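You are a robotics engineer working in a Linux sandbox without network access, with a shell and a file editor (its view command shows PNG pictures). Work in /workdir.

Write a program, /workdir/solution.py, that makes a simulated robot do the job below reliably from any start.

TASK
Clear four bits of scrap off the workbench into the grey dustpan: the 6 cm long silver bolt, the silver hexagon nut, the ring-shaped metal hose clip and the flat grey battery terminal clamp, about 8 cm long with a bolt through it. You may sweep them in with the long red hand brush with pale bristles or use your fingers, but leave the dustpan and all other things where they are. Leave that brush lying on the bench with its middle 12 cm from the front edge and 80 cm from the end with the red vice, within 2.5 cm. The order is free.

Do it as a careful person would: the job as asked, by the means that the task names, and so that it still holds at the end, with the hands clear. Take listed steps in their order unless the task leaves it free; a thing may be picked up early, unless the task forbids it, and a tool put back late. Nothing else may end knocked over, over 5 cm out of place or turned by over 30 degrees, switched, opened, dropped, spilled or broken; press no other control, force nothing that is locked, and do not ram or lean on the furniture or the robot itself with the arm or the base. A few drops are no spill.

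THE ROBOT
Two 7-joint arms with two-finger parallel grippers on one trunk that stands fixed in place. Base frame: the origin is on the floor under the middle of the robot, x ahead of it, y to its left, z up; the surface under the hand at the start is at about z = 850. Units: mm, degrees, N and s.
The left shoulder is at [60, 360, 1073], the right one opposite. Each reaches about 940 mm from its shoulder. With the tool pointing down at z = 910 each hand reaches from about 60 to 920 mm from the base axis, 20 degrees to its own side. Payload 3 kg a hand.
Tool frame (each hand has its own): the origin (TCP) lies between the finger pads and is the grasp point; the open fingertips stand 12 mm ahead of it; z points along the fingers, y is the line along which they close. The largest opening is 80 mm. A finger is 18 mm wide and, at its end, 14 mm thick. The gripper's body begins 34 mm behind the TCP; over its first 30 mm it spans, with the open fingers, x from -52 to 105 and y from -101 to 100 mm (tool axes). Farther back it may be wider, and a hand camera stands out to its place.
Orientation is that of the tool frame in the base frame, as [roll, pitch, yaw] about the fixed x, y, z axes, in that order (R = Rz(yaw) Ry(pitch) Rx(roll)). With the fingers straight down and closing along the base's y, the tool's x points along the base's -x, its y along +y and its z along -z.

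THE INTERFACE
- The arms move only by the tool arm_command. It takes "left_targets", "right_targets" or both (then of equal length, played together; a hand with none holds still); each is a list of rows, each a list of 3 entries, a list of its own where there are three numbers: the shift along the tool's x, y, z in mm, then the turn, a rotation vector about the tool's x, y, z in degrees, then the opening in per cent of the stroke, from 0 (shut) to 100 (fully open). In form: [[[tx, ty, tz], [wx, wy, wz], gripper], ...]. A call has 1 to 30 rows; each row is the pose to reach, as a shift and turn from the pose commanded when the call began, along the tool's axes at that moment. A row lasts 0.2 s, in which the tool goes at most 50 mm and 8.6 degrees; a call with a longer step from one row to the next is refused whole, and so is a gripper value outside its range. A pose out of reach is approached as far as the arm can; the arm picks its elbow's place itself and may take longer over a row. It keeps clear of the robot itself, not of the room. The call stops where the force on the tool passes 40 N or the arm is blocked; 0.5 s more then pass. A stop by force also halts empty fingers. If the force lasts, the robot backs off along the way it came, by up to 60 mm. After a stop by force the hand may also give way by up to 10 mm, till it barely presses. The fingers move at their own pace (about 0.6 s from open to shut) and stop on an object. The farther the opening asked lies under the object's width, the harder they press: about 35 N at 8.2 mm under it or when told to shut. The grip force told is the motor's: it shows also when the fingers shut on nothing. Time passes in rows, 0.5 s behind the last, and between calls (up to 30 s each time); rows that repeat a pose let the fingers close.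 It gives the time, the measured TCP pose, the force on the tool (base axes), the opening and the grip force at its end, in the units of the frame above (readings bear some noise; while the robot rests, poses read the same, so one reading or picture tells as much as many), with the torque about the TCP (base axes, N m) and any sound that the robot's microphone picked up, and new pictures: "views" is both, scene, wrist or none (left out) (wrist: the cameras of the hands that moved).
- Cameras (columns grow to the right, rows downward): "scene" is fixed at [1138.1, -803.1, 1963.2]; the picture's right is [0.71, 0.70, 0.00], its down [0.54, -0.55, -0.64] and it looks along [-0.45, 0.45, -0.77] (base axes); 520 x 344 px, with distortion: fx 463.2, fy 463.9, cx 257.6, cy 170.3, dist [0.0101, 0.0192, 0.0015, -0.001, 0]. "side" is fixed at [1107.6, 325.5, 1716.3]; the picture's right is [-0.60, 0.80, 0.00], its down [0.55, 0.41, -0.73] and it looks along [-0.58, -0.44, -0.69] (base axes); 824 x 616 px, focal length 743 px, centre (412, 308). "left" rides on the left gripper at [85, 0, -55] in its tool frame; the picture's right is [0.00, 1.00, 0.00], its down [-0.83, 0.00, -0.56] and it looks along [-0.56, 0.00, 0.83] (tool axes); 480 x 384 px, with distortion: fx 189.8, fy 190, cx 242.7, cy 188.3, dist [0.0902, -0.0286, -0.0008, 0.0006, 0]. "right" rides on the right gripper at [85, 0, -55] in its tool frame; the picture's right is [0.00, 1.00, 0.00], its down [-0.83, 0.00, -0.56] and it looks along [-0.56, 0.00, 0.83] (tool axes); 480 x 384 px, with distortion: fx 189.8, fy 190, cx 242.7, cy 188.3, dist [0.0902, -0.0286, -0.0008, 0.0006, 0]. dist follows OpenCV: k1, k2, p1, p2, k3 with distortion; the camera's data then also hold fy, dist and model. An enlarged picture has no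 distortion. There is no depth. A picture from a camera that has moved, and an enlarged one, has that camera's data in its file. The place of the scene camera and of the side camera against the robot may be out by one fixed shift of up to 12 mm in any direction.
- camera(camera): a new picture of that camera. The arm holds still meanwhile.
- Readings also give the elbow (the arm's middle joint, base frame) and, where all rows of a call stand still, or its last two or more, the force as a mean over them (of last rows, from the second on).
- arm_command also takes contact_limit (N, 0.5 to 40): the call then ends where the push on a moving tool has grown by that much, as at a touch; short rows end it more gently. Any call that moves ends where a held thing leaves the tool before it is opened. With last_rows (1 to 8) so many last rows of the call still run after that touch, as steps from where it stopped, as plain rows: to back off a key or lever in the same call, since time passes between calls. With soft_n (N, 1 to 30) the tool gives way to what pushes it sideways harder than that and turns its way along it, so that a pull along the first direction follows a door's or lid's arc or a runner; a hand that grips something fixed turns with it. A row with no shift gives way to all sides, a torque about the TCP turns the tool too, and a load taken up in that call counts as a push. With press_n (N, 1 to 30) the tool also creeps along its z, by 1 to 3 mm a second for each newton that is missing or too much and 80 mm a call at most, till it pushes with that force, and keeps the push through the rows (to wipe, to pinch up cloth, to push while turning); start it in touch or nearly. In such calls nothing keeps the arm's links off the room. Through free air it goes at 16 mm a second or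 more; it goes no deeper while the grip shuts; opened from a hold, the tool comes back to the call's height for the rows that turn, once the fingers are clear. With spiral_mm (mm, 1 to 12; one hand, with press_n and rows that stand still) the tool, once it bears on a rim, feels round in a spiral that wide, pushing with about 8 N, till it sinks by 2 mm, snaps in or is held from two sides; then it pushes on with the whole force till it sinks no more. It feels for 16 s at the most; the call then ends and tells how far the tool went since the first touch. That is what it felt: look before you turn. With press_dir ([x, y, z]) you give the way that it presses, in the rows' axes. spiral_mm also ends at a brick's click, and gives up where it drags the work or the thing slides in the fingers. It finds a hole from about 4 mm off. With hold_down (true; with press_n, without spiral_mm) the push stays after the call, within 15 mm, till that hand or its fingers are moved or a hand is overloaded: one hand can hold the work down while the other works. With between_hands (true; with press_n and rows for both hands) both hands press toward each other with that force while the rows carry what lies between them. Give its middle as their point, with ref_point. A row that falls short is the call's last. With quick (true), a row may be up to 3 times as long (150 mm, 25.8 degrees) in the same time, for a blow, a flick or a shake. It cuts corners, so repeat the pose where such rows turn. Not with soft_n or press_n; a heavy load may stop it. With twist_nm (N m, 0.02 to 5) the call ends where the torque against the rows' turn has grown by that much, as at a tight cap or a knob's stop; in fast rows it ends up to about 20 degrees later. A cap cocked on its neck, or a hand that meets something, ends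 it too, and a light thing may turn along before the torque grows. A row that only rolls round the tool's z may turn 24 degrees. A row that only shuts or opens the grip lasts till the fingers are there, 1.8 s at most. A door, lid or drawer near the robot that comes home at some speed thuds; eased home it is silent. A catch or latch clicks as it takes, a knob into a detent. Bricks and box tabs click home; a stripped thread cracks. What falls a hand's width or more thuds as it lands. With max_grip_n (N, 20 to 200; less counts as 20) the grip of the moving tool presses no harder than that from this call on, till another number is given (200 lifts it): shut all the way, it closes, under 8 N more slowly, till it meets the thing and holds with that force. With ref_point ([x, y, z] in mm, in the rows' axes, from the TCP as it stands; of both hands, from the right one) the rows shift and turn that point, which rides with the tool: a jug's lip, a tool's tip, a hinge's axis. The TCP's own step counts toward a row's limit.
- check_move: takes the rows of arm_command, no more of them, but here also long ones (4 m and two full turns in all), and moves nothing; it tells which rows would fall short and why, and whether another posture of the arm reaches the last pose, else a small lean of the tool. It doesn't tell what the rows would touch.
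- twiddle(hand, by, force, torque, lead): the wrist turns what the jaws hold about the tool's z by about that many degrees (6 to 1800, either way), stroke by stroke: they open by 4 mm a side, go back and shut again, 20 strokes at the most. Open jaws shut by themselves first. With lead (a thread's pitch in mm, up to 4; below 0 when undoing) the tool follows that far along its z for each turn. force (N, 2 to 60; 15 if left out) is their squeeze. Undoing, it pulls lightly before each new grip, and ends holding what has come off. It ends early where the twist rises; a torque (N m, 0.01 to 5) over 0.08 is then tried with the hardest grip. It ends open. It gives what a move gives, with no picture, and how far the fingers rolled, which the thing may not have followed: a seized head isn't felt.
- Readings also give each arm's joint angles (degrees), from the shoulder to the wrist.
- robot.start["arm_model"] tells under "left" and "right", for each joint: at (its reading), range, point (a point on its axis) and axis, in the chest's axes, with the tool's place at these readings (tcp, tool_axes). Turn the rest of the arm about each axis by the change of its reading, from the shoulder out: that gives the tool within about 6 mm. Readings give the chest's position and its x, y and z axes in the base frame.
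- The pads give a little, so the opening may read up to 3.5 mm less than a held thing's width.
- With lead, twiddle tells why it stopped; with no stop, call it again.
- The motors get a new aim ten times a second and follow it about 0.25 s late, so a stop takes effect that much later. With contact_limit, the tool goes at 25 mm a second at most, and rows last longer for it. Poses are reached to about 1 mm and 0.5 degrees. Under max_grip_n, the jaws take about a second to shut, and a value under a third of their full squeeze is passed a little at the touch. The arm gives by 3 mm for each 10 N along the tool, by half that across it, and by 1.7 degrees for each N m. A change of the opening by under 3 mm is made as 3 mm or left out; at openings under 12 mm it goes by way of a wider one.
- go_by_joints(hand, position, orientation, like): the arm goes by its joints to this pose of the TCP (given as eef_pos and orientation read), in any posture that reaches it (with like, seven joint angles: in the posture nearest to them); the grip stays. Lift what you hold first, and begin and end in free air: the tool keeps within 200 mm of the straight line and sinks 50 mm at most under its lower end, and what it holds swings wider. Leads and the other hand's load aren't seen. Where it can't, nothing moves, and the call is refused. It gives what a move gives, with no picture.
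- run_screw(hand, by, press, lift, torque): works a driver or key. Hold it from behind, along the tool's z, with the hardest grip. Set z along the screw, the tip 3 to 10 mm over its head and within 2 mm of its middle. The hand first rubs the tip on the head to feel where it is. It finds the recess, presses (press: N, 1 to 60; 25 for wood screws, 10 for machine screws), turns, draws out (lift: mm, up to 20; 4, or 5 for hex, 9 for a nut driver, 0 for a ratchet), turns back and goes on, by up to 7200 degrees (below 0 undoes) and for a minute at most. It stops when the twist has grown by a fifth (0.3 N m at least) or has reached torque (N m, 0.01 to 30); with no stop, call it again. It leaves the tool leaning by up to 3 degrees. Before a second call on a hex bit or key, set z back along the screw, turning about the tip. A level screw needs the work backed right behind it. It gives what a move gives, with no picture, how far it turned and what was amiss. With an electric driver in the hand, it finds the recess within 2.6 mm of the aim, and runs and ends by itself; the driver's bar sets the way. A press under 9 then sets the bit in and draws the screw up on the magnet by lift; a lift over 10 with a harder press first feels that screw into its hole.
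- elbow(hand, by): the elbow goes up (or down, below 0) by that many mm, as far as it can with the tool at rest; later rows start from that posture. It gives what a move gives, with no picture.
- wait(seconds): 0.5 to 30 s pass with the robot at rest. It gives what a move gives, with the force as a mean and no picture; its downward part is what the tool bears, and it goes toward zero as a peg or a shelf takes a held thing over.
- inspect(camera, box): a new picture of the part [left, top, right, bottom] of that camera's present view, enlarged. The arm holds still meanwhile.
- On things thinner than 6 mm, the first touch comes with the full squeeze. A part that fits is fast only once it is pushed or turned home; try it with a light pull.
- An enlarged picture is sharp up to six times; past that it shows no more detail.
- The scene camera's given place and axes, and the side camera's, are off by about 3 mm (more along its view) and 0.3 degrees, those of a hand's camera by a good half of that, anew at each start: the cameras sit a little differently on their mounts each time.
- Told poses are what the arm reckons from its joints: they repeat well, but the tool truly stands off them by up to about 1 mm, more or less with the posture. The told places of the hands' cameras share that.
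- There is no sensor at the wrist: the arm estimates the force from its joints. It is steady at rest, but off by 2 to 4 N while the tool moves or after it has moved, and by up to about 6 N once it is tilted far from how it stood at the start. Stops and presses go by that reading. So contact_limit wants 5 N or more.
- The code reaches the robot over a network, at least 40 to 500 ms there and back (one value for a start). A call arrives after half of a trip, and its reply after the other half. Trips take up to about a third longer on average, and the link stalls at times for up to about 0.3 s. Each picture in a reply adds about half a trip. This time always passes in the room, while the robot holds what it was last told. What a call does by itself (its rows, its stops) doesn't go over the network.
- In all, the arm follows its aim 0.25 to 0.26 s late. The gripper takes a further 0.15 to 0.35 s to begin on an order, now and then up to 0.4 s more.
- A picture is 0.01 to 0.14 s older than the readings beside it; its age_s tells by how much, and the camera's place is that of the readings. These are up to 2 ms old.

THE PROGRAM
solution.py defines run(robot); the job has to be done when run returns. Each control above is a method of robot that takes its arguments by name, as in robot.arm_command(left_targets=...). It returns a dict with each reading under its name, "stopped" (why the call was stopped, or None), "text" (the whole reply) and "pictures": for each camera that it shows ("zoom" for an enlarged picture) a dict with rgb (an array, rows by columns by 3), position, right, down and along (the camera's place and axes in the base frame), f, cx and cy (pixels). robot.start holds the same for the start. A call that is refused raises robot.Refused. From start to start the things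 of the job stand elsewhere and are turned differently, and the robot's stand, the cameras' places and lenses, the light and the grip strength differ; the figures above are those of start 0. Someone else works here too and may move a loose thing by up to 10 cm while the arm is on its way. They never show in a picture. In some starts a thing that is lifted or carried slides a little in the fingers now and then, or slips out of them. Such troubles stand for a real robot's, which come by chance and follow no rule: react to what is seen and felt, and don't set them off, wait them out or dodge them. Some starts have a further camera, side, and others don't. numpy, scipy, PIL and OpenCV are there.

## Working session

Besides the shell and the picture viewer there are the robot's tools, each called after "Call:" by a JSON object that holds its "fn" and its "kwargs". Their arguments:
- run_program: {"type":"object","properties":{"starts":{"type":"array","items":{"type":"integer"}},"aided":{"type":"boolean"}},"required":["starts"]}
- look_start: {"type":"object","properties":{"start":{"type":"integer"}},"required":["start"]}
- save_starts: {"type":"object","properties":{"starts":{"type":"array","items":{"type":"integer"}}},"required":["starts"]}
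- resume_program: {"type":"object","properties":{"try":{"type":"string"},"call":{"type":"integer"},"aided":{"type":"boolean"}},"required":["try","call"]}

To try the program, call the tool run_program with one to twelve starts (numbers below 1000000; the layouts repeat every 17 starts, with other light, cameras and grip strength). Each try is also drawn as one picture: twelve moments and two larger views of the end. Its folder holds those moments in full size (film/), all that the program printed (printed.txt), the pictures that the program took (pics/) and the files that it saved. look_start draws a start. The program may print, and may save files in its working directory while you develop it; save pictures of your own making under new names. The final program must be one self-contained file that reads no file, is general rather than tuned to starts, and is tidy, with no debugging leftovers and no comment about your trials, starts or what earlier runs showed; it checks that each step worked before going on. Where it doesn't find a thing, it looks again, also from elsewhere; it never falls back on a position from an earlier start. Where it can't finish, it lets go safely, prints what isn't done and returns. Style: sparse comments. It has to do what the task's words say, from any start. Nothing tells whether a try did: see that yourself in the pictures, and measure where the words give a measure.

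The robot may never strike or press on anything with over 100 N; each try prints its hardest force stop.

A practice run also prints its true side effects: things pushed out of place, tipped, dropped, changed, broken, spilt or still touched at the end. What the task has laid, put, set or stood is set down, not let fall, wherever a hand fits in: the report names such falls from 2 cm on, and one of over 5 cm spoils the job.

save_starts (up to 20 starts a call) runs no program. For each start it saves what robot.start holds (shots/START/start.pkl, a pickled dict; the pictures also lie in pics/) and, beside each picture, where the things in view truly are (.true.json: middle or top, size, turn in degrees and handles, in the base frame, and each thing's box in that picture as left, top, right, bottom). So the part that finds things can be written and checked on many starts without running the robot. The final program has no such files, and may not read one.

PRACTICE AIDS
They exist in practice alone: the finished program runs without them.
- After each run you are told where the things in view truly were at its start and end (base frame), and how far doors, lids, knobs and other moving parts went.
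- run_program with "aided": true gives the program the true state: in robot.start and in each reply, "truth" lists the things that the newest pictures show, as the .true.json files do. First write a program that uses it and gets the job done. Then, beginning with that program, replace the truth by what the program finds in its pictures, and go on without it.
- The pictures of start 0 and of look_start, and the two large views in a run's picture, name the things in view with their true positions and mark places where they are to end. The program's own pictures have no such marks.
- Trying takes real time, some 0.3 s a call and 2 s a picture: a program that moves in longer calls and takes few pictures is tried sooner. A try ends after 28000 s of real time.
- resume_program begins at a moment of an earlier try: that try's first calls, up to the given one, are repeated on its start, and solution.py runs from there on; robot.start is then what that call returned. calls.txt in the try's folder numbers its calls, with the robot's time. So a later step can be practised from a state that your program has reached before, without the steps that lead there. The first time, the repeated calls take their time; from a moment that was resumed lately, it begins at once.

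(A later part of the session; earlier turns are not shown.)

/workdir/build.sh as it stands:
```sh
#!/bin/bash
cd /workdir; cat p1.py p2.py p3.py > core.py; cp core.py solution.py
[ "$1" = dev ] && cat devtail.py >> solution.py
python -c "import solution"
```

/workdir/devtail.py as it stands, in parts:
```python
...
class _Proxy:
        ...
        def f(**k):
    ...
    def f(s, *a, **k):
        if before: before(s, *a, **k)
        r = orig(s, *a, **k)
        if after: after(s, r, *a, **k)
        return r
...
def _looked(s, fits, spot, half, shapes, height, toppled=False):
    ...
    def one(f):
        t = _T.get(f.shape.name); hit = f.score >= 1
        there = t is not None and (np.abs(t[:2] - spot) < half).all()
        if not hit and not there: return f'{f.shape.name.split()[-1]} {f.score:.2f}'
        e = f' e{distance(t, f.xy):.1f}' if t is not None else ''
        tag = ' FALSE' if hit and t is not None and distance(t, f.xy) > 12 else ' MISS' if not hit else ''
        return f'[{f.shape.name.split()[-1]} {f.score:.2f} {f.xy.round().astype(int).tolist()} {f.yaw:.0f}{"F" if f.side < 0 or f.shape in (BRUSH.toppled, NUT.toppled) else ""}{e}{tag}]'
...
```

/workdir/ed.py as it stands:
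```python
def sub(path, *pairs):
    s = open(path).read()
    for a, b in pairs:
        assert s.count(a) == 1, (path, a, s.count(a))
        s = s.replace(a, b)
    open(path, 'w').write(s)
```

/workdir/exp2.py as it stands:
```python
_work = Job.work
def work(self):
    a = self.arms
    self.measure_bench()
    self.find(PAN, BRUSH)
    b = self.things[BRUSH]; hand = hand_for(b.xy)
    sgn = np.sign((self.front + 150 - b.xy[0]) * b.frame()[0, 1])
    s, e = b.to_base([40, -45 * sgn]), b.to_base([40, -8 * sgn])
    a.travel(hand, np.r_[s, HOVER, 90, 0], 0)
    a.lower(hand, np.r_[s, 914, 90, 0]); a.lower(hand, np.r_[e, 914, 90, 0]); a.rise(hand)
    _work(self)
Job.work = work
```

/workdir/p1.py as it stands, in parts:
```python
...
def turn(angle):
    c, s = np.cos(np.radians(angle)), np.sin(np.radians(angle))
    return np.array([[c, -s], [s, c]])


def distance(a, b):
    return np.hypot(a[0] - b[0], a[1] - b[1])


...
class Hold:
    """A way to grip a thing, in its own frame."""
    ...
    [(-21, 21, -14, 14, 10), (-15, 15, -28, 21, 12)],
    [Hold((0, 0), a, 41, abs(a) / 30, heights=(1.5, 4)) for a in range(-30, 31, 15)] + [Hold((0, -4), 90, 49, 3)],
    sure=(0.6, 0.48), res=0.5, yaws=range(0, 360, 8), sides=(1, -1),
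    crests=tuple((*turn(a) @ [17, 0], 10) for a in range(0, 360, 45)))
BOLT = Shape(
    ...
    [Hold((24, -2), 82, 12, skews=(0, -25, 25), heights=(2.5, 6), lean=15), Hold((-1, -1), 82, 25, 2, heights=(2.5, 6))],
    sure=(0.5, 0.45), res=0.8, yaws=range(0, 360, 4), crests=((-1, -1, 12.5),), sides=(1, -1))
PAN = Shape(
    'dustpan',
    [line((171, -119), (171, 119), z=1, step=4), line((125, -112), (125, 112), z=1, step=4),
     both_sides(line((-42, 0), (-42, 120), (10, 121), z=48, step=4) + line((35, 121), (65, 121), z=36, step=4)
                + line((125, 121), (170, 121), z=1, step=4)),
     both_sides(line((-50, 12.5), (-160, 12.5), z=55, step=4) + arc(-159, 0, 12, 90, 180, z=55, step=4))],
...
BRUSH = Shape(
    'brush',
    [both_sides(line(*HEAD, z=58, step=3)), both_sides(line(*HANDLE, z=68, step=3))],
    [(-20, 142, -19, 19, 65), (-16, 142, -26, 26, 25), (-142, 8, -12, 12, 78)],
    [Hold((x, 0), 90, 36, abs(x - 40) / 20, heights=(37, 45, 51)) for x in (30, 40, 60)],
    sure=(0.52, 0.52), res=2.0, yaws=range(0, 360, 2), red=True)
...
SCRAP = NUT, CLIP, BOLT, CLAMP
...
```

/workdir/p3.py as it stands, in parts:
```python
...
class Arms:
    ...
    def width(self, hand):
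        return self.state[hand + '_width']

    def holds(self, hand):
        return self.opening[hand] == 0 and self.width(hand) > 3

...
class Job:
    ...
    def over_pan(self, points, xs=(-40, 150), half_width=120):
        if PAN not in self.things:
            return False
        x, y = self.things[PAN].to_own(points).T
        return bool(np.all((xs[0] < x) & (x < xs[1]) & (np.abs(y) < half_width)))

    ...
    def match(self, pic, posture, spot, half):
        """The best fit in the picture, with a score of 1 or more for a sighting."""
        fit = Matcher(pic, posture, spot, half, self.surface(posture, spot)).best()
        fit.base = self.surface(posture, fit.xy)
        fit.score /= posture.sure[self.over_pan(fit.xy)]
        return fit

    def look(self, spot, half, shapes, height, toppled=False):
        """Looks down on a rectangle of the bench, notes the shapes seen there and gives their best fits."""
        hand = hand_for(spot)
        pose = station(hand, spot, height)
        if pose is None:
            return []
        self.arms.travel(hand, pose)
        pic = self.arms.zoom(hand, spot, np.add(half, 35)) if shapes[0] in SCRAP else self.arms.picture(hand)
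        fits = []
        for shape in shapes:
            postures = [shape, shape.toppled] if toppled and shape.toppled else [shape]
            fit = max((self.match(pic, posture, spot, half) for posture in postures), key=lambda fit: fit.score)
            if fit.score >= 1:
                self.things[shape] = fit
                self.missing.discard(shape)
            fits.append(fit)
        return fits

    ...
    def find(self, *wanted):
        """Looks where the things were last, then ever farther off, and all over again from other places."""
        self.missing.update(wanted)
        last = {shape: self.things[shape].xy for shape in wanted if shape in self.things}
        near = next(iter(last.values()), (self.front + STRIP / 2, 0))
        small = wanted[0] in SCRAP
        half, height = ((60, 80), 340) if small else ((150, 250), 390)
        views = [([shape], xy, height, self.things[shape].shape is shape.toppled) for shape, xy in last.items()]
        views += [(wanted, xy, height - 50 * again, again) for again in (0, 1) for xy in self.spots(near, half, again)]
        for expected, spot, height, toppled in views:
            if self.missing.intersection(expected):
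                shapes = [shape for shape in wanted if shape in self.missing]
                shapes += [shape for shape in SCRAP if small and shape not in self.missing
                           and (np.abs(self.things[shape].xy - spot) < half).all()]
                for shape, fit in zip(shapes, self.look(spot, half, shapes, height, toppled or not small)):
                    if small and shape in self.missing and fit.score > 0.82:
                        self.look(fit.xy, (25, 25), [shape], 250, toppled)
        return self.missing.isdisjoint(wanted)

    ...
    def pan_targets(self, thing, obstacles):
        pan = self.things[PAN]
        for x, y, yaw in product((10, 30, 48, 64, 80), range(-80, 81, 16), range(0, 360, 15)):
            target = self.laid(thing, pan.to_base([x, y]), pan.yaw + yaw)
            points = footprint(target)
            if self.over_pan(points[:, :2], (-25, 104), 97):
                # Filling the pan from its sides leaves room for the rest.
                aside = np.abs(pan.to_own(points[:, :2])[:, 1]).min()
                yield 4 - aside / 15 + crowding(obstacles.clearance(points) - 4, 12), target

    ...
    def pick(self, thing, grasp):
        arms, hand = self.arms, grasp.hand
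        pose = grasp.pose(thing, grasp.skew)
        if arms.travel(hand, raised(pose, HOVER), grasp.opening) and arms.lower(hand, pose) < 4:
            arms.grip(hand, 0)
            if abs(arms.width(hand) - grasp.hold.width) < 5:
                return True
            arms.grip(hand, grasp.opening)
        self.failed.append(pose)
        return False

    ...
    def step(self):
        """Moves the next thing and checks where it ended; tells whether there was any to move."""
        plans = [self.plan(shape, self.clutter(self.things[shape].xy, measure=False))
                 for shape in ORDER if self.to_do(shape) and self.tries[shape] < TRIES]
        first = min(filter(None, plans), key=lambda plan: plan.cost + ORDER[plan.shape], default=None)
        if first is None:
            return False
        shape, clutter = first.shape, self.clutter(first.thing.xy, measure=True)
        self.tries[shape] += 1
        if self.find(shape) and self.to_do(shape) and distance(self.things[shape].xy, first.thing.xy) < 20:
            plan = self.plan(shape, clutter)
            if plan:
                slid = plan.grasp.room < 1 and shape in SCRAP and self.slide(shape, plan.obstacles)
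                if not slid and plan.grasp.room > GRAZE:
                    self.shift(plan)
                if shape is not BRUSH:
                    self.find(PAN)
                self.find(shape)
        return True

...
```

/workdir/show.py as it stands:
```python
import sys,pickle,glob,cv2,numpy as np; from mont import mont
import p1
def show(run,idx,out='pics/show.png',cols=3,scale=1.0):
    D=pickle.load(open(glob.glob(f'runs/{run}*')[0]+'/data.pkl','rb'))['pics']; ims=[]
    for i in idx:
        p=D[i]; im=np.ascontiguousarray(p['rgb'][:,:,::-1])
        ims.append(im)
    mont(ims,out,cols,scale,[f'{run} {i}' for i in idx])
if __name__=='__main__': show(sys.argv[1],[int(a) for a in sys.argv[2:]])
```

Call:
{"fn": "run_program", "kwargs": {"starts": [14,16,4,6], "aided": true}}

```text
start 14: the program ran to its end; ended at 1072 s after 498 calls; force stops 0; side effects: none; picture: runs/016_start14/film.png
truly, at the start (base frame, mm): bolt middle [512.0, 4.0, 859.0], turned -157.0 degrees; dustpan top [543.0, -479.0, 855.0], turned -79.0 degrees; nut middle [500.0, 107.0, 854.0], turned 88.0 degrees; hose clip middle [607.0, 63.0, 856.0], turned 40.0 degrees; battery terminal clamp middle [782.0, -308.0, 859.0], turned -98.0 degrees; hand brush middle [614.0, 300.0, 889.0], turned -90.0 degrees; workbench top top [930.0, -70.0, 850.0], turned -90.0 degrees; cover bolt middle [720.0, 136.0, 884.0], turned -90.0 degrees; small washer middle [724.0, 260.0, 853.0], turned -90.0 degrees; cover bolt middle [809.0, 225.0, 884.0], turned -90.0 degrees; black card end middle [765.0, 268.0, 853.0], turned to 0.0 degrees (shut 0.0, open 150.0); cover bolt middle [753.0, 16.0, 884.0], turned -90.0 degrees; plastic tag middle [730.0, 65.0, 851.0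], turned -90.0 degrees; purple battery pack release button middle [823.0, 316.0, 895.0], slid to -0.0 (shut 0.0, open 3.0); flywheel middle [841.0, 104.0, 875.0], turned -90.0 degrees; flattened wiper sleeve middle [830.0, 266.0, 853.0], turned -90.0 degrees
truly, at the end (base frame, mm): bolt middle [628.0, -413.0, 861.0], turned 114.0 degrees; dustpan top [543.0, -479.0, 855.0], turned -79.0 degrees; nut middle [491.0, -537.0, 858.0], turned 71.0 degrees; hose clip middle [618.0, -294.0, 869.0], turned -32.0 degrees; battery terminal clamp middle [603.0, -462.0, 860.0], turned -95.0 degrees; hand brush middle [531.0, 118.0, 889.0], turned -90.0 degrees; workbench top top [930.0, -70.0, 850.0], turned -90.0 degrees; dustpan middle [536.0, -442.0, 882.0], turned -79.0 degrees; terminal clamp bolt middle [600.0, -442.0, 861.0], turned to -0.0 degrees (shut 0.0, open 720.0); vice jaw middle [420.0, 810.0, 920.0], slid to 0.0 (shut 0.0, open 80.0); spare purple pack release button middle [753.0, -552.0, 892.0], slid to -0.0 (shut 0.0, open 3.0); parts scale tare button middle [739.0, 520.0, 869.0], slid to -0.0 (shut 0.0, open 2.0); vice screw bar middle [345.0, 810.0, 896.0], turned to 0.0 degrees (shut 0.0, open 200.0)
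truly, parts that move: black card end turns from 0 (shut) to 150 (open) degrees: 0 at the start, 0 to 0 on the way, 0 at the end; purple battery pack release button slides from 0 (shut) to 3 (open) mm: -0 at the start, -0 to -0 on the way, -0 at the end; vice jaw slides from 0 (shut) to 80 (open) mm: 0 at the start, 0 to 0 on the way, 0 at the end; parts scale tare button slides from 0 (shut) to 2 (open) mm: -0 at the start, -0 to -0 on the way, -0 at the end; spare purple pack release button slides from 0 (shut) to 3 (open) mm: -0 at the start, -0 to -0 on the way, -0 at the end; vice screw bar turns from 0 (shut) to 200 (open) degrees: 0 at the start, 0 to 0 on the way, 0 at the end; round cream release button slides from 0 (shut) to 4 (open) mm: -0 at the start, -0 to -0 on the way, -0 at the end; terminal clamp bolt turns from 0 (shut) to 720 (open) degrees: -0 at the start, -0 to -0 on the way, -0 at the end
Not done: the hose clip was not found

start 16: the program ran to its end; ended at 512 s after 193 calls; force stops 0; side effects: none; picture: runs/016_start16/film.png
truly, at the start (base frame, mm): bolt middle [586.0, -10.0, 859.0], turned -125.0 degrees; dustpan top [560.0, -300.0, 855.0], turned -90.0 degrees; nut middle [546.0, 47.0, 854.0], turned -134.0 degrees; hose clip middle [462.0, 165.0, 856.0], turned -155.0 degrees; battery terminal clamp middle [782.0, -308.0, 859.0], turned -98.0 degrees; hand brush middle [526.0, 319.0, 889.0], turned -90.0 degrees; workbench top top [930.0, -70.0, 850.0], turned -90.0 degrees; cover bolt middle [720.0, 136.0, 884.0], turned -90.0 degrees; dustpan middle [560.0, -262.0, 882.0], turned -90.0 degrees; small washer middle [724.0, 260.0, 853.0], turned -90.0 degrees; round cream release button middle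 [824.0, -286.0, 900.0], slid to -0.0 (shut 0.0, open 4.0); plastic tag middle [730.0, 65.0, 851.0], turned -90.0 degrees; cover bolt middle [753.0, 16.0, 884.0], turned -90.0 degrees; plastic tag middle [731.0, -169.0, 851.0], turned -90.0 degrees; cover bolt middle [809.0, 225.0, 884.0], turned -90.0 degrees; terminal clamp bolt middle [781.0, -288.0, 861.0], turned to -0.0 degrees (shut 0.0, open 720.0)
truly, at the end (base frame, mm): bolt middle [498.0, -274.0, 862.0], turned 103.0 degrees; dustpan top [560.0, -300.0, 855.0], turned -90.0 degrees; nut middle [480.0, -326.0, 858.0], turned -90.0 degrees; hose clip middle [610.0, -339.0, 860.0], turned 174.0 degrees; battery terminal clamp middle [650.0, -278.0, 860.0], turned -88.0 degrees; hand brush middle [532.0, 116.0, 889.0], turned -90.0 degrees; workbench top top [930.0, -70.0, 850.0], turned -90.0 degrees; vice jaw middle [420.0, 810.0, 920.0], slid to 0.0 (shut 0.0, open 80.0); dustpan middle [560.0, -262.0, 882.0], turned -90.0 degrees; spare purple pack release button middle [753.0, -552.0, 892.0], slid to -0.0 (shut 0.0, open 3.0); parts scale tare button middle [739.0, 520.0, 869.0], slid to -0.0 (shut 0.0, open 2.0); vice screw bar middle [345.0, 810.0, 896.0], turned to 0.0 degrees (shut 0.0, open 200.0)
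truly, parts that move: round cream release button slides from 0 (shut) to 4 (open) mm: -0 at the start, -0 to -0 on the way, -0 at the end; terminal clamp bolt turns from 0 (shut) to 720 (open) degrees: -0 at the start, -0 to 3.5 on the way, 3.5 at the end; black card end turns from 0 (shut) to 150 (open) degrees: 0 at the start, 0 to 0 on the way, 0 at the end; spare purple pack release button slides from 0 (shut) to 3 (open) mm: -0 at the start, -0 to -0 on the way, -0 at the end; purple battery pack release button slides from 0 (shut) to 3 (open) mm: -0 at the start, -0 to -0 on the way, -0 at the end; vice jaw slides from 0 (shut) to 80 (open) mm: 0 at the start, 0 to 0 on the way, 0 at the end; parts scale tare button slides from 0 (shut) to 2 (open) mm: -0 at the start, -0 to -0 on the way, -0 at the end; vice screw bar turns from 0 (shut) to 200 (open) degrees: 0 at the start, 0 to 0 on the way, 0 at the end
Done: the scrap is in the dustpan and the brush is at its place.

start 4: the program ran to its end; ended at 596 s after 275 calls; force stops 0; side effects: none; picture: runs/016_start4/film.png
truly, at the start (base frame, mm): bolt middle [446.0, 122.0, 859.0], turned -10.0 degrees; dustpan top [560.0, -250.0, 855.0], turned -90.0 degrees; nut middle [584.0, 47.0, 854.0], turned 158.0 degrees; hose clip middle [532.0, 120.0, 856.0], turned 13.0 degrees; battery terminal clamp middle [782.0, -258.0, 859.0], turned -98.0 degrees; hand brush middle [472.0, 347.0, 889.0], turned -90.0 degrees; workbench top top [930.0, -20.0, 850.0], turned -90.0 degrees; cover bolt middle [720.0, 186.0, 884.0], turned -90.0 degrees; small washer middle [724.0, 310.0, 853.0], turned -90.0 degrees; dustpan middle [560.0, -212.0, 882.0], turned -90.0 degrees; cover bolt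 middle [809.0, 275.0, 884.0], turned -90.0 degrees; black card end middle [765.0, 318.0, 853.0], turned to 0.0 degrees (shut 0.0, open 150.0); plastic tag middle [730.0, 115.0, 851.0], turned -90.0 degrees; cover bolt middle [753.0, 66.0, 884.0], turned -90.0 degrees; purple battery pack release button middle [823.0, 366.0, 895.0], slid to -0.0 (shut 0.0, open 3.0); plastic tag middle [731.0, -119.0, 851.0], turned -90.0 degrees
truly, at the end (base frame, mm): bolt middle [486.0, -288.0, 859.0], turned 91.0 degrees; dustpan top [560.0, -250.0, 855.0], turned -90.0 degrees; nut middle [641.0, -291.0, 862.0], turned -179.0 degrees; hose clip middle [501.0, -227.0, 858.0], turned -25.0 degrees; battery terminal clamp middle [600.0, -259.0, 860.0], turned -87.0 degrees; hand brush middle [529.0, 170.0, 889.0], turned -90.0 degrees; workbench top top [930.0, -20.0, 850.0], turned -90.0 degrees; spare purple pack release button middle [753.0, -502.0, 892.0], slid to -0.0 (shut 0.0, open 3.0); parts scale tare button middle [739.0, 570.0, 869.0], slid to -0.0 (shut 0.0, open 2.0)
truly, parts that move: black card end turns from 0 (shut) to 150 (open) degrees: 0 at the start, 0 to 0 on the way, 0 at the end; purple battery pack release button slides from 0 (shut) to 3 (open) mm: -0 at the start, -0 to -0 on the way, -0 at the end; parts scale tare button slides from 0 (shut) to 2 (open) mm: -0 at the start, -0 to -0 on the way, -0 at the end; vice jaw slides from 0 (shut) to 80 (open) mm: 0 at the start, 0 to 0 on the way, 0 at the end; vice screw bar turns from 0 (shut) to 200 (open) degrees: 0 at the start, 0 to 0 on the way, 0 at the end; spare purple pack release button slides from 0 (shut) to 3 (open) mm: -0 at the start, -0 to -0 on the way, -0 at the end; round cream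 release button slides from 0 (shut) to 4 (open) mm: -0 at the start, -0 to -0 on the way, -0 at the end; terminal clamp bolt turns from 0 (shut) to 720 (open) degrees: -0 at the start, -0 to -0 on the way, -0 at the end
Done: the scrap is in the dustpan and the brush is at its place.

start 6: the program ran to its end; ended at 859 s after 385 calls; force stops 0; side effects: none; picture: runs/016_start6/film.png
truly, at the start (base frame, mm): bolt middle [491.0, 2.0, 859.0], turned -160.0 degrees; dustpan top [510.0, -250.0, 855.0], turned -90.0 degrees; nut middle [431.0, -12.0, 854.0], turned 32.0 degrees; hose clip middle [462.0, 105.0, 856.0], turned -40.0 degrees; battery terminal clamp middle [732.0, -258.0, 859.0], turned -98.0 degrees; hand brush middle [581.0, 337.0, 889.0], turned -90.0 degrees; workbench top top [880.0, -20.0, 850.0], turned -90.0 degrees; dustpan middle [510.0, -212.0, 882.0], turned -90.0 degrees; round cream release button middle [774.0, -236.0, 900.0], slid to -0.0 (shut 0.0, open 4.0); terminal clamp bolt middle [731.0, -238.0, 861.0], turned to -0.0 degrees (shut 0.0, open 720.0); cover bolt middle [670.0, 186.0, 884.0], turned -90.0 degrees; red box flap middle [727.0, -240.0, 851.0], turned -90.0 degrees; plastic tag middle [681.0, -119.0, 851.0], turned -90.0 degrees; cover bolt middle [759.0, 275.0, 884.0], turned -90.0 degrees; cover bolt middle [703.0, 66.0, 884.0], turned -90.0 degrees; pressure plate middle [786.0, -61.0, 894.0], turned -90.0 degrees
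truly, at the end (base frame, mm): bolt middle [430.0, -215.0, 870.0], turned 106.0 degrees; dustpan top [496.0, -248.0, 855.0], turned -96.0 degrees; nut middle [571.0, -286.0, 858.0], turned 103.0 degrees; hose clip middle [434.0, -201.0, 859.0], turned 72.0 degrees; battery terminal clamp middle [646.0, -310.0, 856.0], turned -100.0 degrees; hand brush middle [482.0, 171.0, 889.0], turned -90.0 degrees; workbench top top [880.0, -20.0, 850.0], turned -90.0 degrees; spare purple pack release button middle [703.0, -502.0, 892.0], slid to -0.0 (shut 0.0, open 3.0); parts scale tare button middle [689.0, 570.0, 869.0], slid to -0.0 (shut 0.0, open 2.0); sponge middle [710.0, -610.0, 866.0]; small washer middle [674.0, 310.0, 853.0], turned -90.0 degrees; spare purple pack middle [750.0, -495.0, 875.0], turned -82.0 degrees
truly, parts that move: round cream release button slides from 0 (shut) to 4 (open) mm: -0 at the start, -0 to -0 on the way, -0 at the end; terminal clamp bolt turns from 0 (shut) to 720 (open) degrees: -0 at the start, -0 to -0 on the way, 0 at the end; black card end turns from 0 (shut) to 150 (open) degrees: 0 at the start, 0 to 0 on the way, 0 at the end; purple battery pack release button slides from 0 (shut) to 3 (open) mm: -0 at the start, -0 to -0 on the way, -0 at the end; spare purple pack release button slides from 0 (shut) to 3 (open) mm: -0 at the start, -0 to -0 on the way, -0 at the end; parts scale tare button slides from 0 (shut) to 2 (open) mm: -0 at the start, -0 to -0 on the way, -0 at the end; vice jaw slides from 0 (shut) to 80 (open) mm: 0 at the start, 0 to 0 on the way, 0 at the end; brake cleaner bottle trigger turns from 0 (shut) to 20 (open) degrees: -0 at the start, -0 to -0 on the way, -0 at the end
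Not done: the battery terminal clamp is not in the dustpan
```

```bash
cd /workdir && python rep.py 016 | sed -E 's/(<[0-9]+ [a-z]+ [0-9.]+ MISS> ?){3,}/<MISS..> /g' | cut -c1-600
```

```text
4 looks 92 clamp/r:8p15 DROP [71 40] h22 bolt/l:8 DROP [ 30 -78] h66 clip/l:6 DROP [-32 -63] h80 nut/l:4 DROP [-56 -71] h63 brush/l:3 SLIDE-bolt[13,-107] SLIDE-nut[-57,-71] <37 nut 0.56 MISS> <38 nut 0.58 MISS> nut/r:11p-15 cpu 130
6 looks 137 clamp/r:7p15 DROP [ 70 119] h69 <MISS..> <65 clamp 1.01 FALSE> clip/l:5 DROP [-33 -62] h66 nut/r:3 DROP [-86 -66] h61 bolt/r:12p30 DROP [ 10 -63] h66 <78 clamp 1.01 FALSE> SLIDE-clamp[65,131] none clamp/r:30 FAIL <80 clamp 1.11 FALSE> <84 clamp 1.08 FALSE> SLIDE-clamp[70,133] none clamp/r:28p-15 touch FAIL <86 clamp 1.10 FALSE> <90 clamp 1.10 FALSE> SLIDE-clamp[69,133] none clamp/r:29p15 touch FAIL <92 clamp 1.09 FALSE> <96 clamp 1.10 FALSE> SLIDE-clamp[69,133] none clamp/r:32p-15 touch FAIL <98 clamp 1.07 FALSE> <102 clamp 1.05 FALSE> SLIDE-clamp[68,133] none clamp/r:31p30 touch F
14 looks 204 clamp/r:7p15 DROP [-115  135] h30 clamp/r:10 bolt/r:5 touch DROP [ 7 97] h67 clip/r:6 FAIL nut/r:3 DROP [ 86 -61] h18 clip/r:12 DROP [-54 102] h66 brush/l:4 SLIDE-clip[-75,101] SLIDE-clip[-70,105] <MISS..> NOTFOUND ['hose clip'] <MISS..> NOTFOUND ['hose clip'] cpu 212
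16 looks 52 clamp/r:8p15 DROP [70 99] h69 bolt/r:7p15 FAIL bolt/r:9 slip DROP [-39  79] h66 nut/r:3 DROP [-203  -59] h24 nut/r:4 clip/r:11p-15 slip DROP [-119  -24] h80 clip/r:10p-15 bolt/r:15p15 SLIDE-clamp[40,108] brush/l:3 cpu 135
```

```bash
cd /workdir && f(){ grep -v "^ *look" runs/016_start$1/log.txt | grep -A$3 "SLIDE $2" | grep -vE "find|^--| w (79|80)" | head -$4 | sed 's/\.0\b//g; s/stopped in row.*changed by as much.*/touch/; s/stopped in row.*passed its limit.*/40N/; s/X \[.*//' | cut -c1-120; }; grep "TRUTH hose" runs/016_start14/log.txt | grep -E "tilt [0-9]{2}" | head -2; f 14 hose 12 22; echo; f 4 nut 22 18;  grep "TRUTH batt" runs/016_start6/log.txt | sed -n 4,6p
```

```text
      TRUTH hose clip [624.0, -369.0, 917.0, 44.0, 930.0] -> [617.0, -344.0, 846.0, 25.0, 863.0] tilt 175
      TRUTH hose clip [618.0, -343.0, 846.0, 25.0, 865.0] -> [630.0, -337.0, 845.0, 22.0, 893.0] tilt 121
SLIDE hose clip pan [-75, 101]
    422.6 r 10  [635, -343, 964] [180, 0, 135] w 0 29.1 F [-0.3, 0.9, 0.3]  
    427.7 r 20 g [637, -343, 872] [180, 0, 135] w 0 29.6 F [-0.9, 0.9, 1.5] STOP touch
      TRUTH hose clip [618, -343, 846, 25, 865] -> [630, -337, 845, 22, 893] tilt 121
    429.7 r 6 g [647, -335, 871] [-180, 0, 135] w 0 29.9 F [-4.2, -1.2, 4.1]  
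      TRUTH hose clip [630, -337, 845, 22, 893] -> [620, -344, 850, 28, 877] tilt 166
    431.6 r 6 g [659, -324, 868] [-180, 0, 135] w 0 29.5 F [-0.9, 0.4, -0.1]  
      TRUTH hose clip [620, -344, 850, 28, 877] -> [622, -348, 846, 30, 863] tilt 175
    433.3 r 4  [658, -324, 965] [-180, 0, 135] w 0 30 F [-1.3, 0.8, -0.4]  
SLIDE hose clip pan [-70, 105]
    452.7 r 12  [640, -345, 965] [180, 0, -120] w 0 29.2 F [-1, 0.6, 1.2]  
    458 r 20 g [641, -345, 872] [-180, 0, -120] w 0 29.2 F [-0.3, 1.3, 2.6] STOP touch
      TRUTH hose clip [622, -348, 846, 30, 865] -> [620, -339, 847, 30, 868] tilt 169
    459.8 r 5 g [639, -335, 872] [-180, 0, -120] w 0 29.4 F [0.6, -3, 4.4]  
      TRUTH hose clip [620, -339, 847, 30, 868] -> [617, -328, 846, 31, 867] tilt 171
    461.6 r 5 g [636, -323, 871] [180, 0, -120] w 0 29.8 F [-1, -2, 4.7]  
      TRUTH hose clip [617, -328, 846, 31, 867] -> [617, -318, 846, 30, 874] tilt 160
    463.3 r 5 g [635, -312, 872] [-180, 0, -120] w 0 29.6 F [-0.4, -2.8, 5.6]  
      TRUTH hose clip [617, -318, 846, 30, 874] -> [618, -305, 841, 19, 893] tilt 124
    465.1 r 5 g [633, -300, 872] [-180, 0, -120] w 0 29.6 F [2.4, -1.1, 6.6]  
      TRUTH hose clip [618, -305, 841, 19, 893] -> [619, -293, 839, -20, 899] tilt 97
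    466.9 r 5 g [630, -288, 869] [180, 0, -120] w 0 29.3 F [0.3, -0.1, 2.8]  

SLIDE nut pan [-57, -71]
    361.9 r 7  [485, -144, 966] [-180, 0, -180] w 0 20.4 F [-0.5, 0, -0.3]  
    366.8 r 20 g [486, -143, 870] [-180, 0, -180] w 0 20.2 F [-0.5, -0.8, 0.1] STOP touch
      TRUTH nut [488, -155, 850, 134, 858] -> [490, -145, 850, 134, 858] tilt 0
    368.4 r 5 g [488, -132, 870] [-180, 0, 180] w 0 20.7 F [-0.2, -3.2, 5]  
      TRUTH nut [490, -145, 850, 134, 858] -> [490, -133, 850, 134, 858] tilt 0
    370.1 r 5 g [487, -120, 870] [-180, 0, 180] w 0 20.4 F [-0.2, -3.4, 6.6]  
      TRUTH nut [490, -133, 850, 134, 858] -> [491, -124, 850, 134, 858] tilt 1
    371.7 r 5 g [487, -108, 870] [180, 0, 180] w 0 20.3 F [0.3, -3.5, 8.3]  
      TRUTH nut [491, -124, 850, 134, 858] -> [491, -113, 850, 135, 858] tilt 1
    373.4 r 5 g [487, -96, 870] [180, 0, -180] w 0 20.6 F [0.7, -2, 5]  
      TRUTH nut [491, -113, 850, 135, 858] -> [491, -101, 850, 135, 859] tilt 2
    375 r 5 g [487, -84, 870] [-180, 0, -180] w 0 20.5 F [-0.6, -3.2, 5.3]  
      TRUTH nut [491, -101, 850, 135, 859] -> [491, -90, 850, 134, 860] tilt 5
    376.7 r 5 g [486, -73, 870] [180, 0, 180] w 0 20.7 F [-0.5, -4.2, 8.1]  
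      TRUTH nut [491, -90, 850, 134, 860] -> [488, -83, 846, 179, 870] tilt 90
    378.3 r 5 g [486, -60, 867] [180, 0, -180] w 0 20.4 F [0.3, 0.1, 0.2]  
    379.8 r 4  [486, -61, 965] [180, 0, -180] w 0 20.5 F [1.2, -0.3, -1.4]  
      TRUTH battery terminal clamp [647.0, -301.0, 844.0, -80.0, 875.0] -> [646.0, -301.0, 845.0, -76.0, 874.0] tilt 87
      TRUTH battery terminal clamp [645.0, -301.0, 843.0, -78.0, 873.0] -> [643.0, -301.0, 843.0, -85.0, 873.0] tilt 90
      TRUTH battery terminal clamp [643.0, -301.0, 843.0, -85.0, 873.0] -> [642.0, -302.0, 839.0, -92.0, 876.0] tilt 88
```

```bash
cd /workdir && python - <<'EOF'
from ed import sub
sub('p1.py',
(''' sides=(1, -1),
    crests=tuple((*turn(a) @ [17, 0], 10) for a in range(0, 360, 45)))''',' sides=(1, -1))'),
('''for a in range(-30, 31, 15)] + [Hold((0, -4), 90, 49, 3)],''','''for a in range(-30, 31, 15)]
    + [Hold((0, -4), 90, 49, 3)]
    + [Hold(turn(a) @ [19.5, 0], a, 3, 7, heights=(1.5, 5.5)) for a in range(-30, 211, 15)],'''))
sub('p3.py',
('self.width(hand) > 3','self.width(hand) > 0.6'),
('if abs(arms.width(hand) - grasp.hold.width) < 5:','if arms.holds(hand) and abs(arms.width(hand) - grasp.hold.width) < 5:'),
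('''                if shape is not BRUSH:
                    self.find(PAN)
''','''                pan = self.things[PAN]
                if shape in SCRAP and self.find(PAN) and distance(pan.xy, self.things[PAN].xy) > 5:
                    self.tries[shape] += 2  # what keeps nudging the pan is given up sooner
'''),
('plan.grasp.room < 1 and shape in SCRAP and self.slide','plan.grasp.room < 1 and shape.crests and self.slide'))
EOF
./build.sh; python slidetest.py 16 | sed 's/ [0-9]*s |/ |/g; s/slide#//g; s/room //g' | tr '|' '\n' | grep clip | tr '\n' '|'
./build.sh dev; cat exp2.py >> solution.py; echo "CLIP.holds = CLIP.holds[6:]" >> solution.py
```

```text
  clip(-66, 70): -2 NONE |  clip(-75, -70): 0 NONE |  clip(-100, 60): 1 NONE |  clip(10, 143): 7 |
```

Call:
{"fn": "run_program", "kwargs": {"starts": [8,12,9], "aided": true}}

```text
start 8: the program ran to its end; ended at 584 s after 200 calls; force stops 0; side effects: none; picture: runs/017_start8/film.png
truly, at the start (base frame, mm): bolt middle [535.0, 69.0, 859.0], turned -134.0 degrees; dustpan top [563.0, -212.0, 855.0], turned 90.0 degrees; nut middle [551.0, 147.0, 854.0], turned 173.0 degrees; hose clip middle [570.0, -27.0, 856.0], turned 65.0 degrees; battery terminal clamp middle [782.0, -258.0, 859.0], turned -98.0 degrees; hand brush middle [638.0, 351.0, 889.0], turned -90.0 degrees; dustpan middle [563.0, -250.0, 882.0], turned 90.0 degrees; cover bolt middle [720.0, 186.0, 884.0], turned -90.0 degrees; small washer middle [724.0, 310.0, 853.0], turned -90.0 degrees; plastic tag middle [731.0, -119.0, 851.0], turned -90.0 degrees; round cream release button middle [824.0, -236.0, 900.0], slid to -0.0 (shut 0.0, open 4.0); black card end middle [765.0, 318.0, 853.0], turned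 to 0.0 degrees (shut 0.0, open 150.0); terminal clamp bolt middle [781.0, -238.0, 861.0], turned to -0.0 degrees (shut 0.0, open 720.0); cover bolt middle [809.0, 275.0, 884.0], turned -90.0 degrees; red box flap middle [777.0, -240.0, 851.0], turned -90.0 degrees; pressure plate middle [836.0, -61.0, 894.0], turned -90.0 degrees
truly, at the end (base frame, mm): bolt middle [641.0, -187.0, 863.0], turned -91.0 degrees; dustpan top [563.0, -212.0, 855.0], turned 90.0 degrees; nut middle [607.0, -172.0, 858.0], turned 120.0 degrees; hose clip middle [582.0, -220.0, 860.0], turned 106.0 degrees; battery terminal clamp middle [494.0, -206.0, 860.0], turned 66.0 degrees; hand brush middle [530.0, 167.0, 880.0], turned -90.0 degrees; spare purple pack release button middle [753.0, -502.0, 892.0], slid to -0.0 (shut 0.0, open 3.0); parts scale tare button middle [739.0, 570.0, 869.0], slid to -0.0 (shut 0.0, open 2.0)
truly, parts that move: round cream release button slides from 0 (shut) to 4 (open) mm: -0 at the start, -0 to -0 on the way, -0 at the end; black card end turns from 0 (shut) to 150 (open) degrees: 0 at the start, 0 to 0 on the way, 0 at the end; terminal clamp bolt turns from 0 (shut) to 720 (open) degrees: -0 at the start, -0 to -0 on the way, -0 at the end; purple battery pack release button slides from 0 (shut) to 3 (open) mm: -0 at the start, -0 to -0 on the way, -0 at the end; spare purple pack release button slides from 0 (shut) to 3 (open) mm: -0 at the start, -0 to -0 on the way, -0 at the end; parts scale tare button slides from 0 (shut) to 2 (open) mm: -0 at the start, -0 to -0 on the way, -0 at the end; vice jaw slides from 0 (shut) to 80 (open) mm: 0 at the start, 0 to 0 on the way, 0 at the end; vice screw bar turns from 0 (shut) to 200 (open) degrees: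 0 at the start, 0 to 0 on the way, 0 at the end
Done: the scrap is in the dustpan and the brush is at its place.

start 12: the program ran to its end; ended at 482 s after 183 calls; force stops 0; side effects: none; picture: runs/017_start12/film.png
truly, at the start (base frame, mm): bolt middle [494.0, -65.0, 859.0], turned -144.0 degrees; dustpan top [563.0, -394.0, 855.0], turned 102.0 degrees; nut middle [507.0, 18.0, 854.0], turned -143.0 degrees; hose clip middle [573.0, 46.0, 856.0], turned 26.0 degrees; battery terminal clamp middle [832.0, -358.0, 859.0], turned -98.0 degrees; hand brush middle [679.0, 286.0, 889.0], turned -90.0 degrees; workbench top top [980.0, -120.0, 850.0], turned -90.0 degrees; dustpan middle [571.0, -431.0, 882.0], turned 102.0 degrees; cover bolt middle [770.0, 86.0, 884.0], turned -90.0 degrees; small washer middle [774.0, 210.0, 853.0], turned -90.0 degrees; black card end middle [815.0, 218.0, 853.0], turned to 0.0 degrees (shut 0.0, open 150.0); plastic tag middle [781.0, -219.0, 851.0], turned -90.0 degrees; cover bolt middle [859.0, 175.0, 884.0], turned -90.0 degrees; plastic tag middle [780.0, 15.0, 851.0], turned -90.0 degrees; purple battery pack release button middle [873.0, 266.0, 895.0], slid to -0.0 (shut 0.0, open 3.0); cover bolt middle [803.0, -34.0, 884.0], turned -90.0 degrees
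truly, at the end (base frame, mm): bolt middle [635.0, -354.0, 863.0], turned -79.0 degrees; dustpan top [563.0, -394.0, 855.0], turned 102.0 degrees; nut middle [602.0, -345.0, 858.0], turned -168.0 degrees; hose clip middle [560.0, -376.0, 860.0], turned 28.0 degrees; battery terminal clamp middle [498.0, -403.0, 860.0], turned 84.0 degrees; hand brush middle [580.0, 65.0, 880.0], turned -89.0 degrees; workbench top top [980.0, -120.0, 850.0], turned -90.0 degrees; terminal clamp bolt middle [500.0, -424.0, 862.0], turned to -0.0 degrees (shut 0.0, open 720.0); dustpan middle [571.0, -431.0, 882.0], turned 102.0 degrees; vice jaw middle [470.0, 760.0, 920.0], slid to 0.0 (shut 0.0, open 80.0); vice screw bar middle [395.0, 760.0, 896.0], turned to 0.0 degrees (shut 0.0, open 200.0)
truly, parts that move: black card end turns from 0 (shut) to 150 (open) degrees: 0 at the start, 0 to 0 on the way, 0 at the end; purple battery pack release button slides from 0 (shut) to 3 (open) mm: -0 at the start, -0 to -0 on the way, -0 at the end; vice jaw slides from 0 (shut) to 80 (open) mm: 0 at the start, 0 to 0 on the way, 0 at the end; vice screw bar turns from 0 (shut) to 200 (open) degrees: 0 at the start, 0 to 0 on the way, 0 at the end; parts scale tare button slides from 0 (shut) to 2 (open) mm: -0 at the start, -0 to -0 on the way, -0 at the end; round cream release button slides from 0 (shut) to 4 (open) mm: -0 at the start, -0 to -0 on the way, -0 at the end; terminal clamp bolt turns from 0 (shut) to 720 (open) degrees: -0 at the start, -0 to -0 on the way, -0 at the end; black card end turns from 0 (shut) to 150 (open) degrees: 0 at the start, 0 to 0 on the way, 0 at the end
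Done: the scrap is in the dustpan and the brush is at its place.

start 9: the program ran to its end; ended at 829 s after 335 calls; force stops 0; side effects: none; picture: runs/017_start9/film.png
truly, at the start (base frame, mm): bolt middle [615.0, 187.0, 859.0], turned -170.0 degrees; dustpan top [588.0, -336.0, 855.0], turned -79.0 degrees; nut middle [705.0, 200.0, 854.0], turned -120.0 degrees; hose clip middle [482.0, 92.0, 856.0], turned 149.0 degrees; battery terminal clamp middle [832.0, -258.0, 859.0], turned -98.0 degrees; hand brush middle [641.0, 383.0, 889.0], turned -90.0 degrees; workbench top top [980.0, -20.0, 850.0], turned -90.0 degrees; dustpan middle [581.0, -298.0, 882.0], turned -79.0 degrees; cover bolt middle [770.0, 186.0, 884.0], turned -90.0 degrees; small washer middle [774.0, 310.0, 853.0], turned -90.0 degrees; round cream release button middle [874.0, -236.0, 900.0], slid to -0.0 (shut 0.0, open 4.0); plastic tag middle [781.0, -119.0, 851.0], turned -90.0 degrees; terminal clamp bolt middle [831.0, -238.0, 861.0], turned to -0.0 degrees (shut 0.0, open 720.0)
truly, at the end (base frame, mm): bolt middle [597.0, -381.0, 863.0], turned -155.0 degrees; dustpan top [588.0, -336.0, 855.0], turned -79.0 degrees; nut middle [674.0, -363.0, 858.0], turned -124.0 degrees; hose clip middle [532.0, -374.0, 860.0], turned 169.0 degrees; battery terminal clamp middle [653.0, -315.0, 860.0], turned -96.0 degrees; hand brush middle [580.0, 167.0, 880.0], turned -89.0 degrees; workbench top top [980.0, -20.0, 850.0], turned -90.0 degrees; dustpan middle [581.0, -298.0, 882.0], turned -79.0 degrees
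truly, parts that move: round cream release button slides from 0 (shut) to 4 (open) mm: -0 at the start, -0 to -0 on the way, -0 at the end; terminal clamp bolt turns from 0 (shut) to 720 (open) degrees: -0 at the start, -0 to -0 on the way, -0 at the end; vice jaw slides from 0 (shut) to 80 (open) mm: 0 at the start, 0 to 0 on the way, 0 at the end; parts scale tare button slides from 0 (shut) to 2 (open) mm: -0 at the start, -0 to -0 on the way, -0 at the end; vice screw bar turns from 0 (shut) to 200 (open) degrees: 0 at the start, 0 to 0 on the way, 0 at the end; spare purple pack release button slides from 0 (shut) to 3 (open) mm: -0 at the start, -0 to -0 on the way, -0 at the end; black card end turns from 0 (shut) to 150 (open) degrees: 0 at the start, 0 to 0 on the way, 0 at the end; purple battery pack release button slides from 0 (shut) to 3 (open) mm: -0 at the start, -0 to -0 on the way, -0 at the end
Not done: the bolt is not in the dustpan
```

```bash
cd /workdir && python rep.py 017 | sed -E 's/(<[0-9]+ [a-z]+ [0-9.]+ MISS> ?){3,}/<MISS..> /g' | cut -c1-400; for s in 8 12 9; do grep -v "^ *look" runs/017_start$s/log.txt | grep -A12 -E "SHIFT (hose|brush)" | grep -E " [lr] 3  .* w [0-9.]+ [1-9][0-9]" | cut -c1-80 | awk '!s[$11]++' | head -4; done
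```

```text
8 looks 55 clamp/r:12 slip clamp/r:12p15 bolt/r:5 slip bolt/r:5 slip bolt/r:5 nut/l:9p-15 clip/r:15 slip clip/r:15 brush/l:3 cpu 152
9 looks 112 clamp/r:8p15 bolt/r:5 FAIL clip/r:12 bolt/l:22p15 bolt/r:8 nut/l:21 nut/r:8p-15 brush/l:3 <54 bolt 1.05 FALSE> <62 bolt 1.10 FALSE> <70 bolt 1.16 FALSE> <73 bolt 1.11 FALSE> SLIDE-bolt[126,-93] <82 bolt 1.13 FALSE> <85 bolt 1.07 FALSE> SLIDE-bolt[126,-94] <94 bolt 1.15 FALSE> <97 bolt 1.20 FALSE> SLIDE-bolt[126,-93] <100 bolt 1.16 FALSE> <102 bolt 1.07 FALSE> SLIDE-bolt[126,-93] <111 b
12 looks 56 clamp/r:9p15 bolt/r:4 FAIL bolt/r:4 nut/r:6 clip/r:15 brush/l:4 cpu 102
    458.3 r 3  [569, -6, 864] [-180, 0, 168] w 3.8 21.8 F [0.5, -0.7, 2.5]  
    463.3 r 3  [572, -84, 965] [-180, 0, 162] w 0.0 17.6 F [0.0, -0.3, 0.2]  
    488.3 r 3  [556, -50, 864] [180, 0, -158] w 4.1 22.2 F [1.4, -0.2, 2.7]  
    525.0 l 3  [534, 308, 896] [-180, 0, 92] w 21.6 21.5 F [0.2, -0.6, 1.3]  
    390.1 r 3  [560, 64, 864] [-180, 0, -140] w 4.0 25.6 F [-1.0, 1.8, 1.3]  
    430.6 l 3  [581, 244, 896] [-180, 0, 92] w 21.5 26.5 F [0.9, 1.5, 1.0]  
    266.1 r 3  [477, 70, 864] [180, 0, 177] w 4.1 26.8 F [0.6, -0.3, 0.2]  
    459.8 l 3  [538, 340, 896] [-180, 0, -91] w 21.6 27.2 F [-0.6, -1.6, -0.6]  
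```

```bash
cd /workdir && grep -E "look|SHIFT|find" runs/017_start9/log.txt | grep -B1 -E "bolt" | awk '/look (3[5-9]|4[0-9]|5[0-5]) /||/SHIFT bolt/' | sed 's/\.0\b//g' | cut -c1-190 | tail -16; python show.py 017_start9 53 54 62
```

```text
SHIFT bolt cost 5.3 right (-6, 0) 90 pitch 0 h 1.5 skew 0 [618, 186, 864, 9, 0] -> pan [64, -80] [517, -385, 867, -79, 0]
  look 36 [532, -377] 340 [clip 1.48 [534, -380] 169 e3.1]
  look 37 [638, 254] 340 [bolt 1.76 [638, 254] -175 e3.2]
SHIFT bolt cost 22.5 left (-6, 0) 90 pitch 15 h 1.5 skew 0 [644, 254, 865, 5, 15] -> pan [-300, 36] [564, 1, 865, 5, 15]
  look 38 [582, -301] 390 [dustpan 1.36 [582, -301] -79 e3]
  look 39 [558, 0] 340 [bolt 1.88 [562, -4] -176 e4.5]
  look 40 [562, -4] 340 [bolt 1.89 [562, -4] -176 e4.1]
SHIFT bolt cost 7.5 right (-6, 0) 90 pitch 0 h 1.5 skew 0 [568, -4, 864, 4, 0] -> pan [80, -0] [603, -377, 867, 26, 0]
  look 41 [582, -301] 390 [dustpan 1.36 [582, -301] -79 e3.3]
  look 42 [598, -380] 340 [bolt 2.36 [599, -385] -151 e4] [clamp 1.45 [656, -317] -95 e3.6]
  look 52 [578, 165] 390 [brush 1.43 [577, 165] -90F e3.2]
  look 53 [676, -365] 340 [nut 1.27 [676, -365] -3 e3.1] clip 0.75 bolt 0.37 [clamp 1.52 [656, -317] -95 e3.1]
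  look 54 [534, -380] 340 [clip 1.47 [533, -380] 169 e3.2] [bolt 1.05 [516, -442] 12 e101.3 FALSE]
  look 55 [516, -442] 340 bolt 0.45 [clip 1.45 [533, -380] 169 e3.3]
```

View /workdir/pics/show.png

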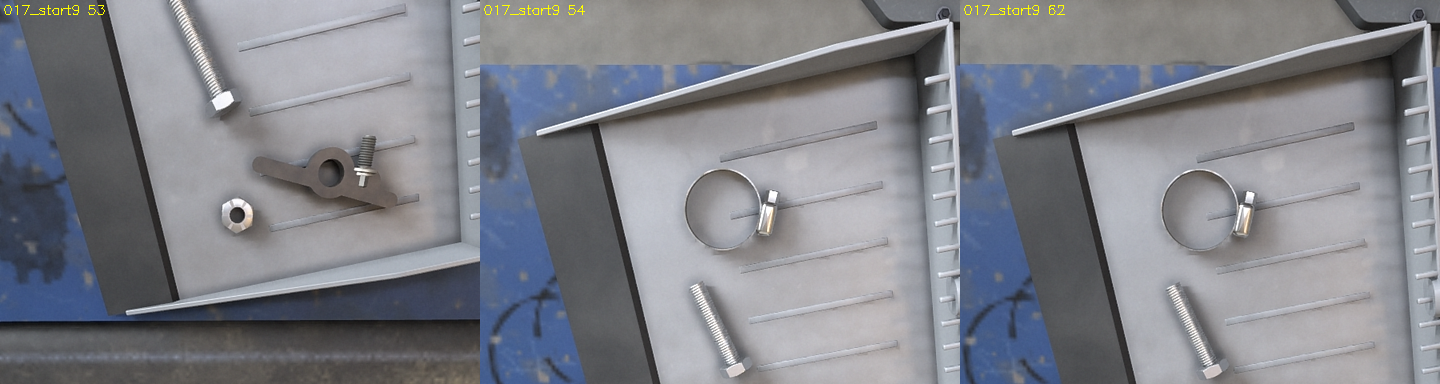

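```bash
cd /workdir && python - <<'EOF'
from ed import sub
sub('p3.py',
('fit.score /= posture.sure[self.over_pan(fit.xy)]','fit.score /= posture.sure[self.over_pan(fit.xy, (-40, 112))]'),
('def look(self, spot, half, shapes, height, toppled=False):','def look(self, spot, half, shapes, height, toppled, enough):'),
('            if fit.score >= 1:','            if fit.score >= enough:'),
('''            if self.missing.intersection(expected):
                shapes = [shape for shape in wanted if shape in self.missing]
                shapes += [shape for shape in SCRAP if small and shape not in self.missing
                           and (np.abs(self.things[shape].xy - spot) < half).all()]
                for shape, fit in zip(shapes, self.look(spot, half, shapes, height, toppled or not small)):
                    if small and shape in self.missing and fit.score > 0.82:
                        self.look(fit.xy, (25, 25), [shape], 250, toppled)
''','''            shapes = [shape for shape in expected if shape in self.missing]
            if shapes and not small:
                self.look(spot, half, shapes, height, toppled=True, enough=1)
            elif shapes:
                shapes += [shape for shape in SCRAP if shape not in self.missing
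                           and (np.abs(self.things[shape].xy - spot) < half).all()]
                for shape, fit in zip(shapes, self.look(spot, half, shapes, height, toppled, enough=1.25)):
                    # A doubtful sighting is settled from closer by.
                    if shape in self.missing and fit.score > 0.82:
                        self.look(fit.xy, (25, 25), [shape], 250, toppled, enough=min(1, 2.1 - fit.score))
'''))
sub('devtail.py',("height, toppled=False):","height, toppled, enough):"),("hit = f.score >= 1","hit = f.score >= enough"),(" ' MISS' if not hit else ''"," ' MISS' if not hit and f.score < 1 else ''"))
EOF
./build.sh dev; sed -n '/def step/,/def survey/p' p3.py
```

```text
    def step(self):
        """Moves the next thing and checks where it ended; tells whether there was any to move."""
        plans = [self.plan(shape, self.clutter(self.things[shape].xy, measure=False))
                 for shape in ORDER if self.to_do(shape) and self.tries[shape] < TRIES]
        first = min(filter(None, plans), key=lambda plan: plan.cost + ORDER[plan.shape], default=None)
        if first is None:
            return False
        shape, clutter = first.shape, self.clutter(first.thing.xy, measure=True)
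        self.tries[shape] += 1
        if self.find(shape) and self.to_do(shape) and distance(self.things[shape].xy, first.thing.xy) < 20:
            plan = self.plan(shape, clutter)
            if plan:
                slid = plan.grasp.room < 1 and shape.crests and self.slide(shape, plan.obstacles)
                if not slid and plan.grasp.room > GRAZE:
                    self.shift(plan)
                pan = self.things[PAN]
                if shape in SCRAP and self.find(PAN) and distance(pan.xy, self.things[PAN].xy) > 5:
                    self.tries[shape] += 2  # what keeps nudging the pan is given up sooner
                self.find(shape)
        return True

    def survey(self):
```

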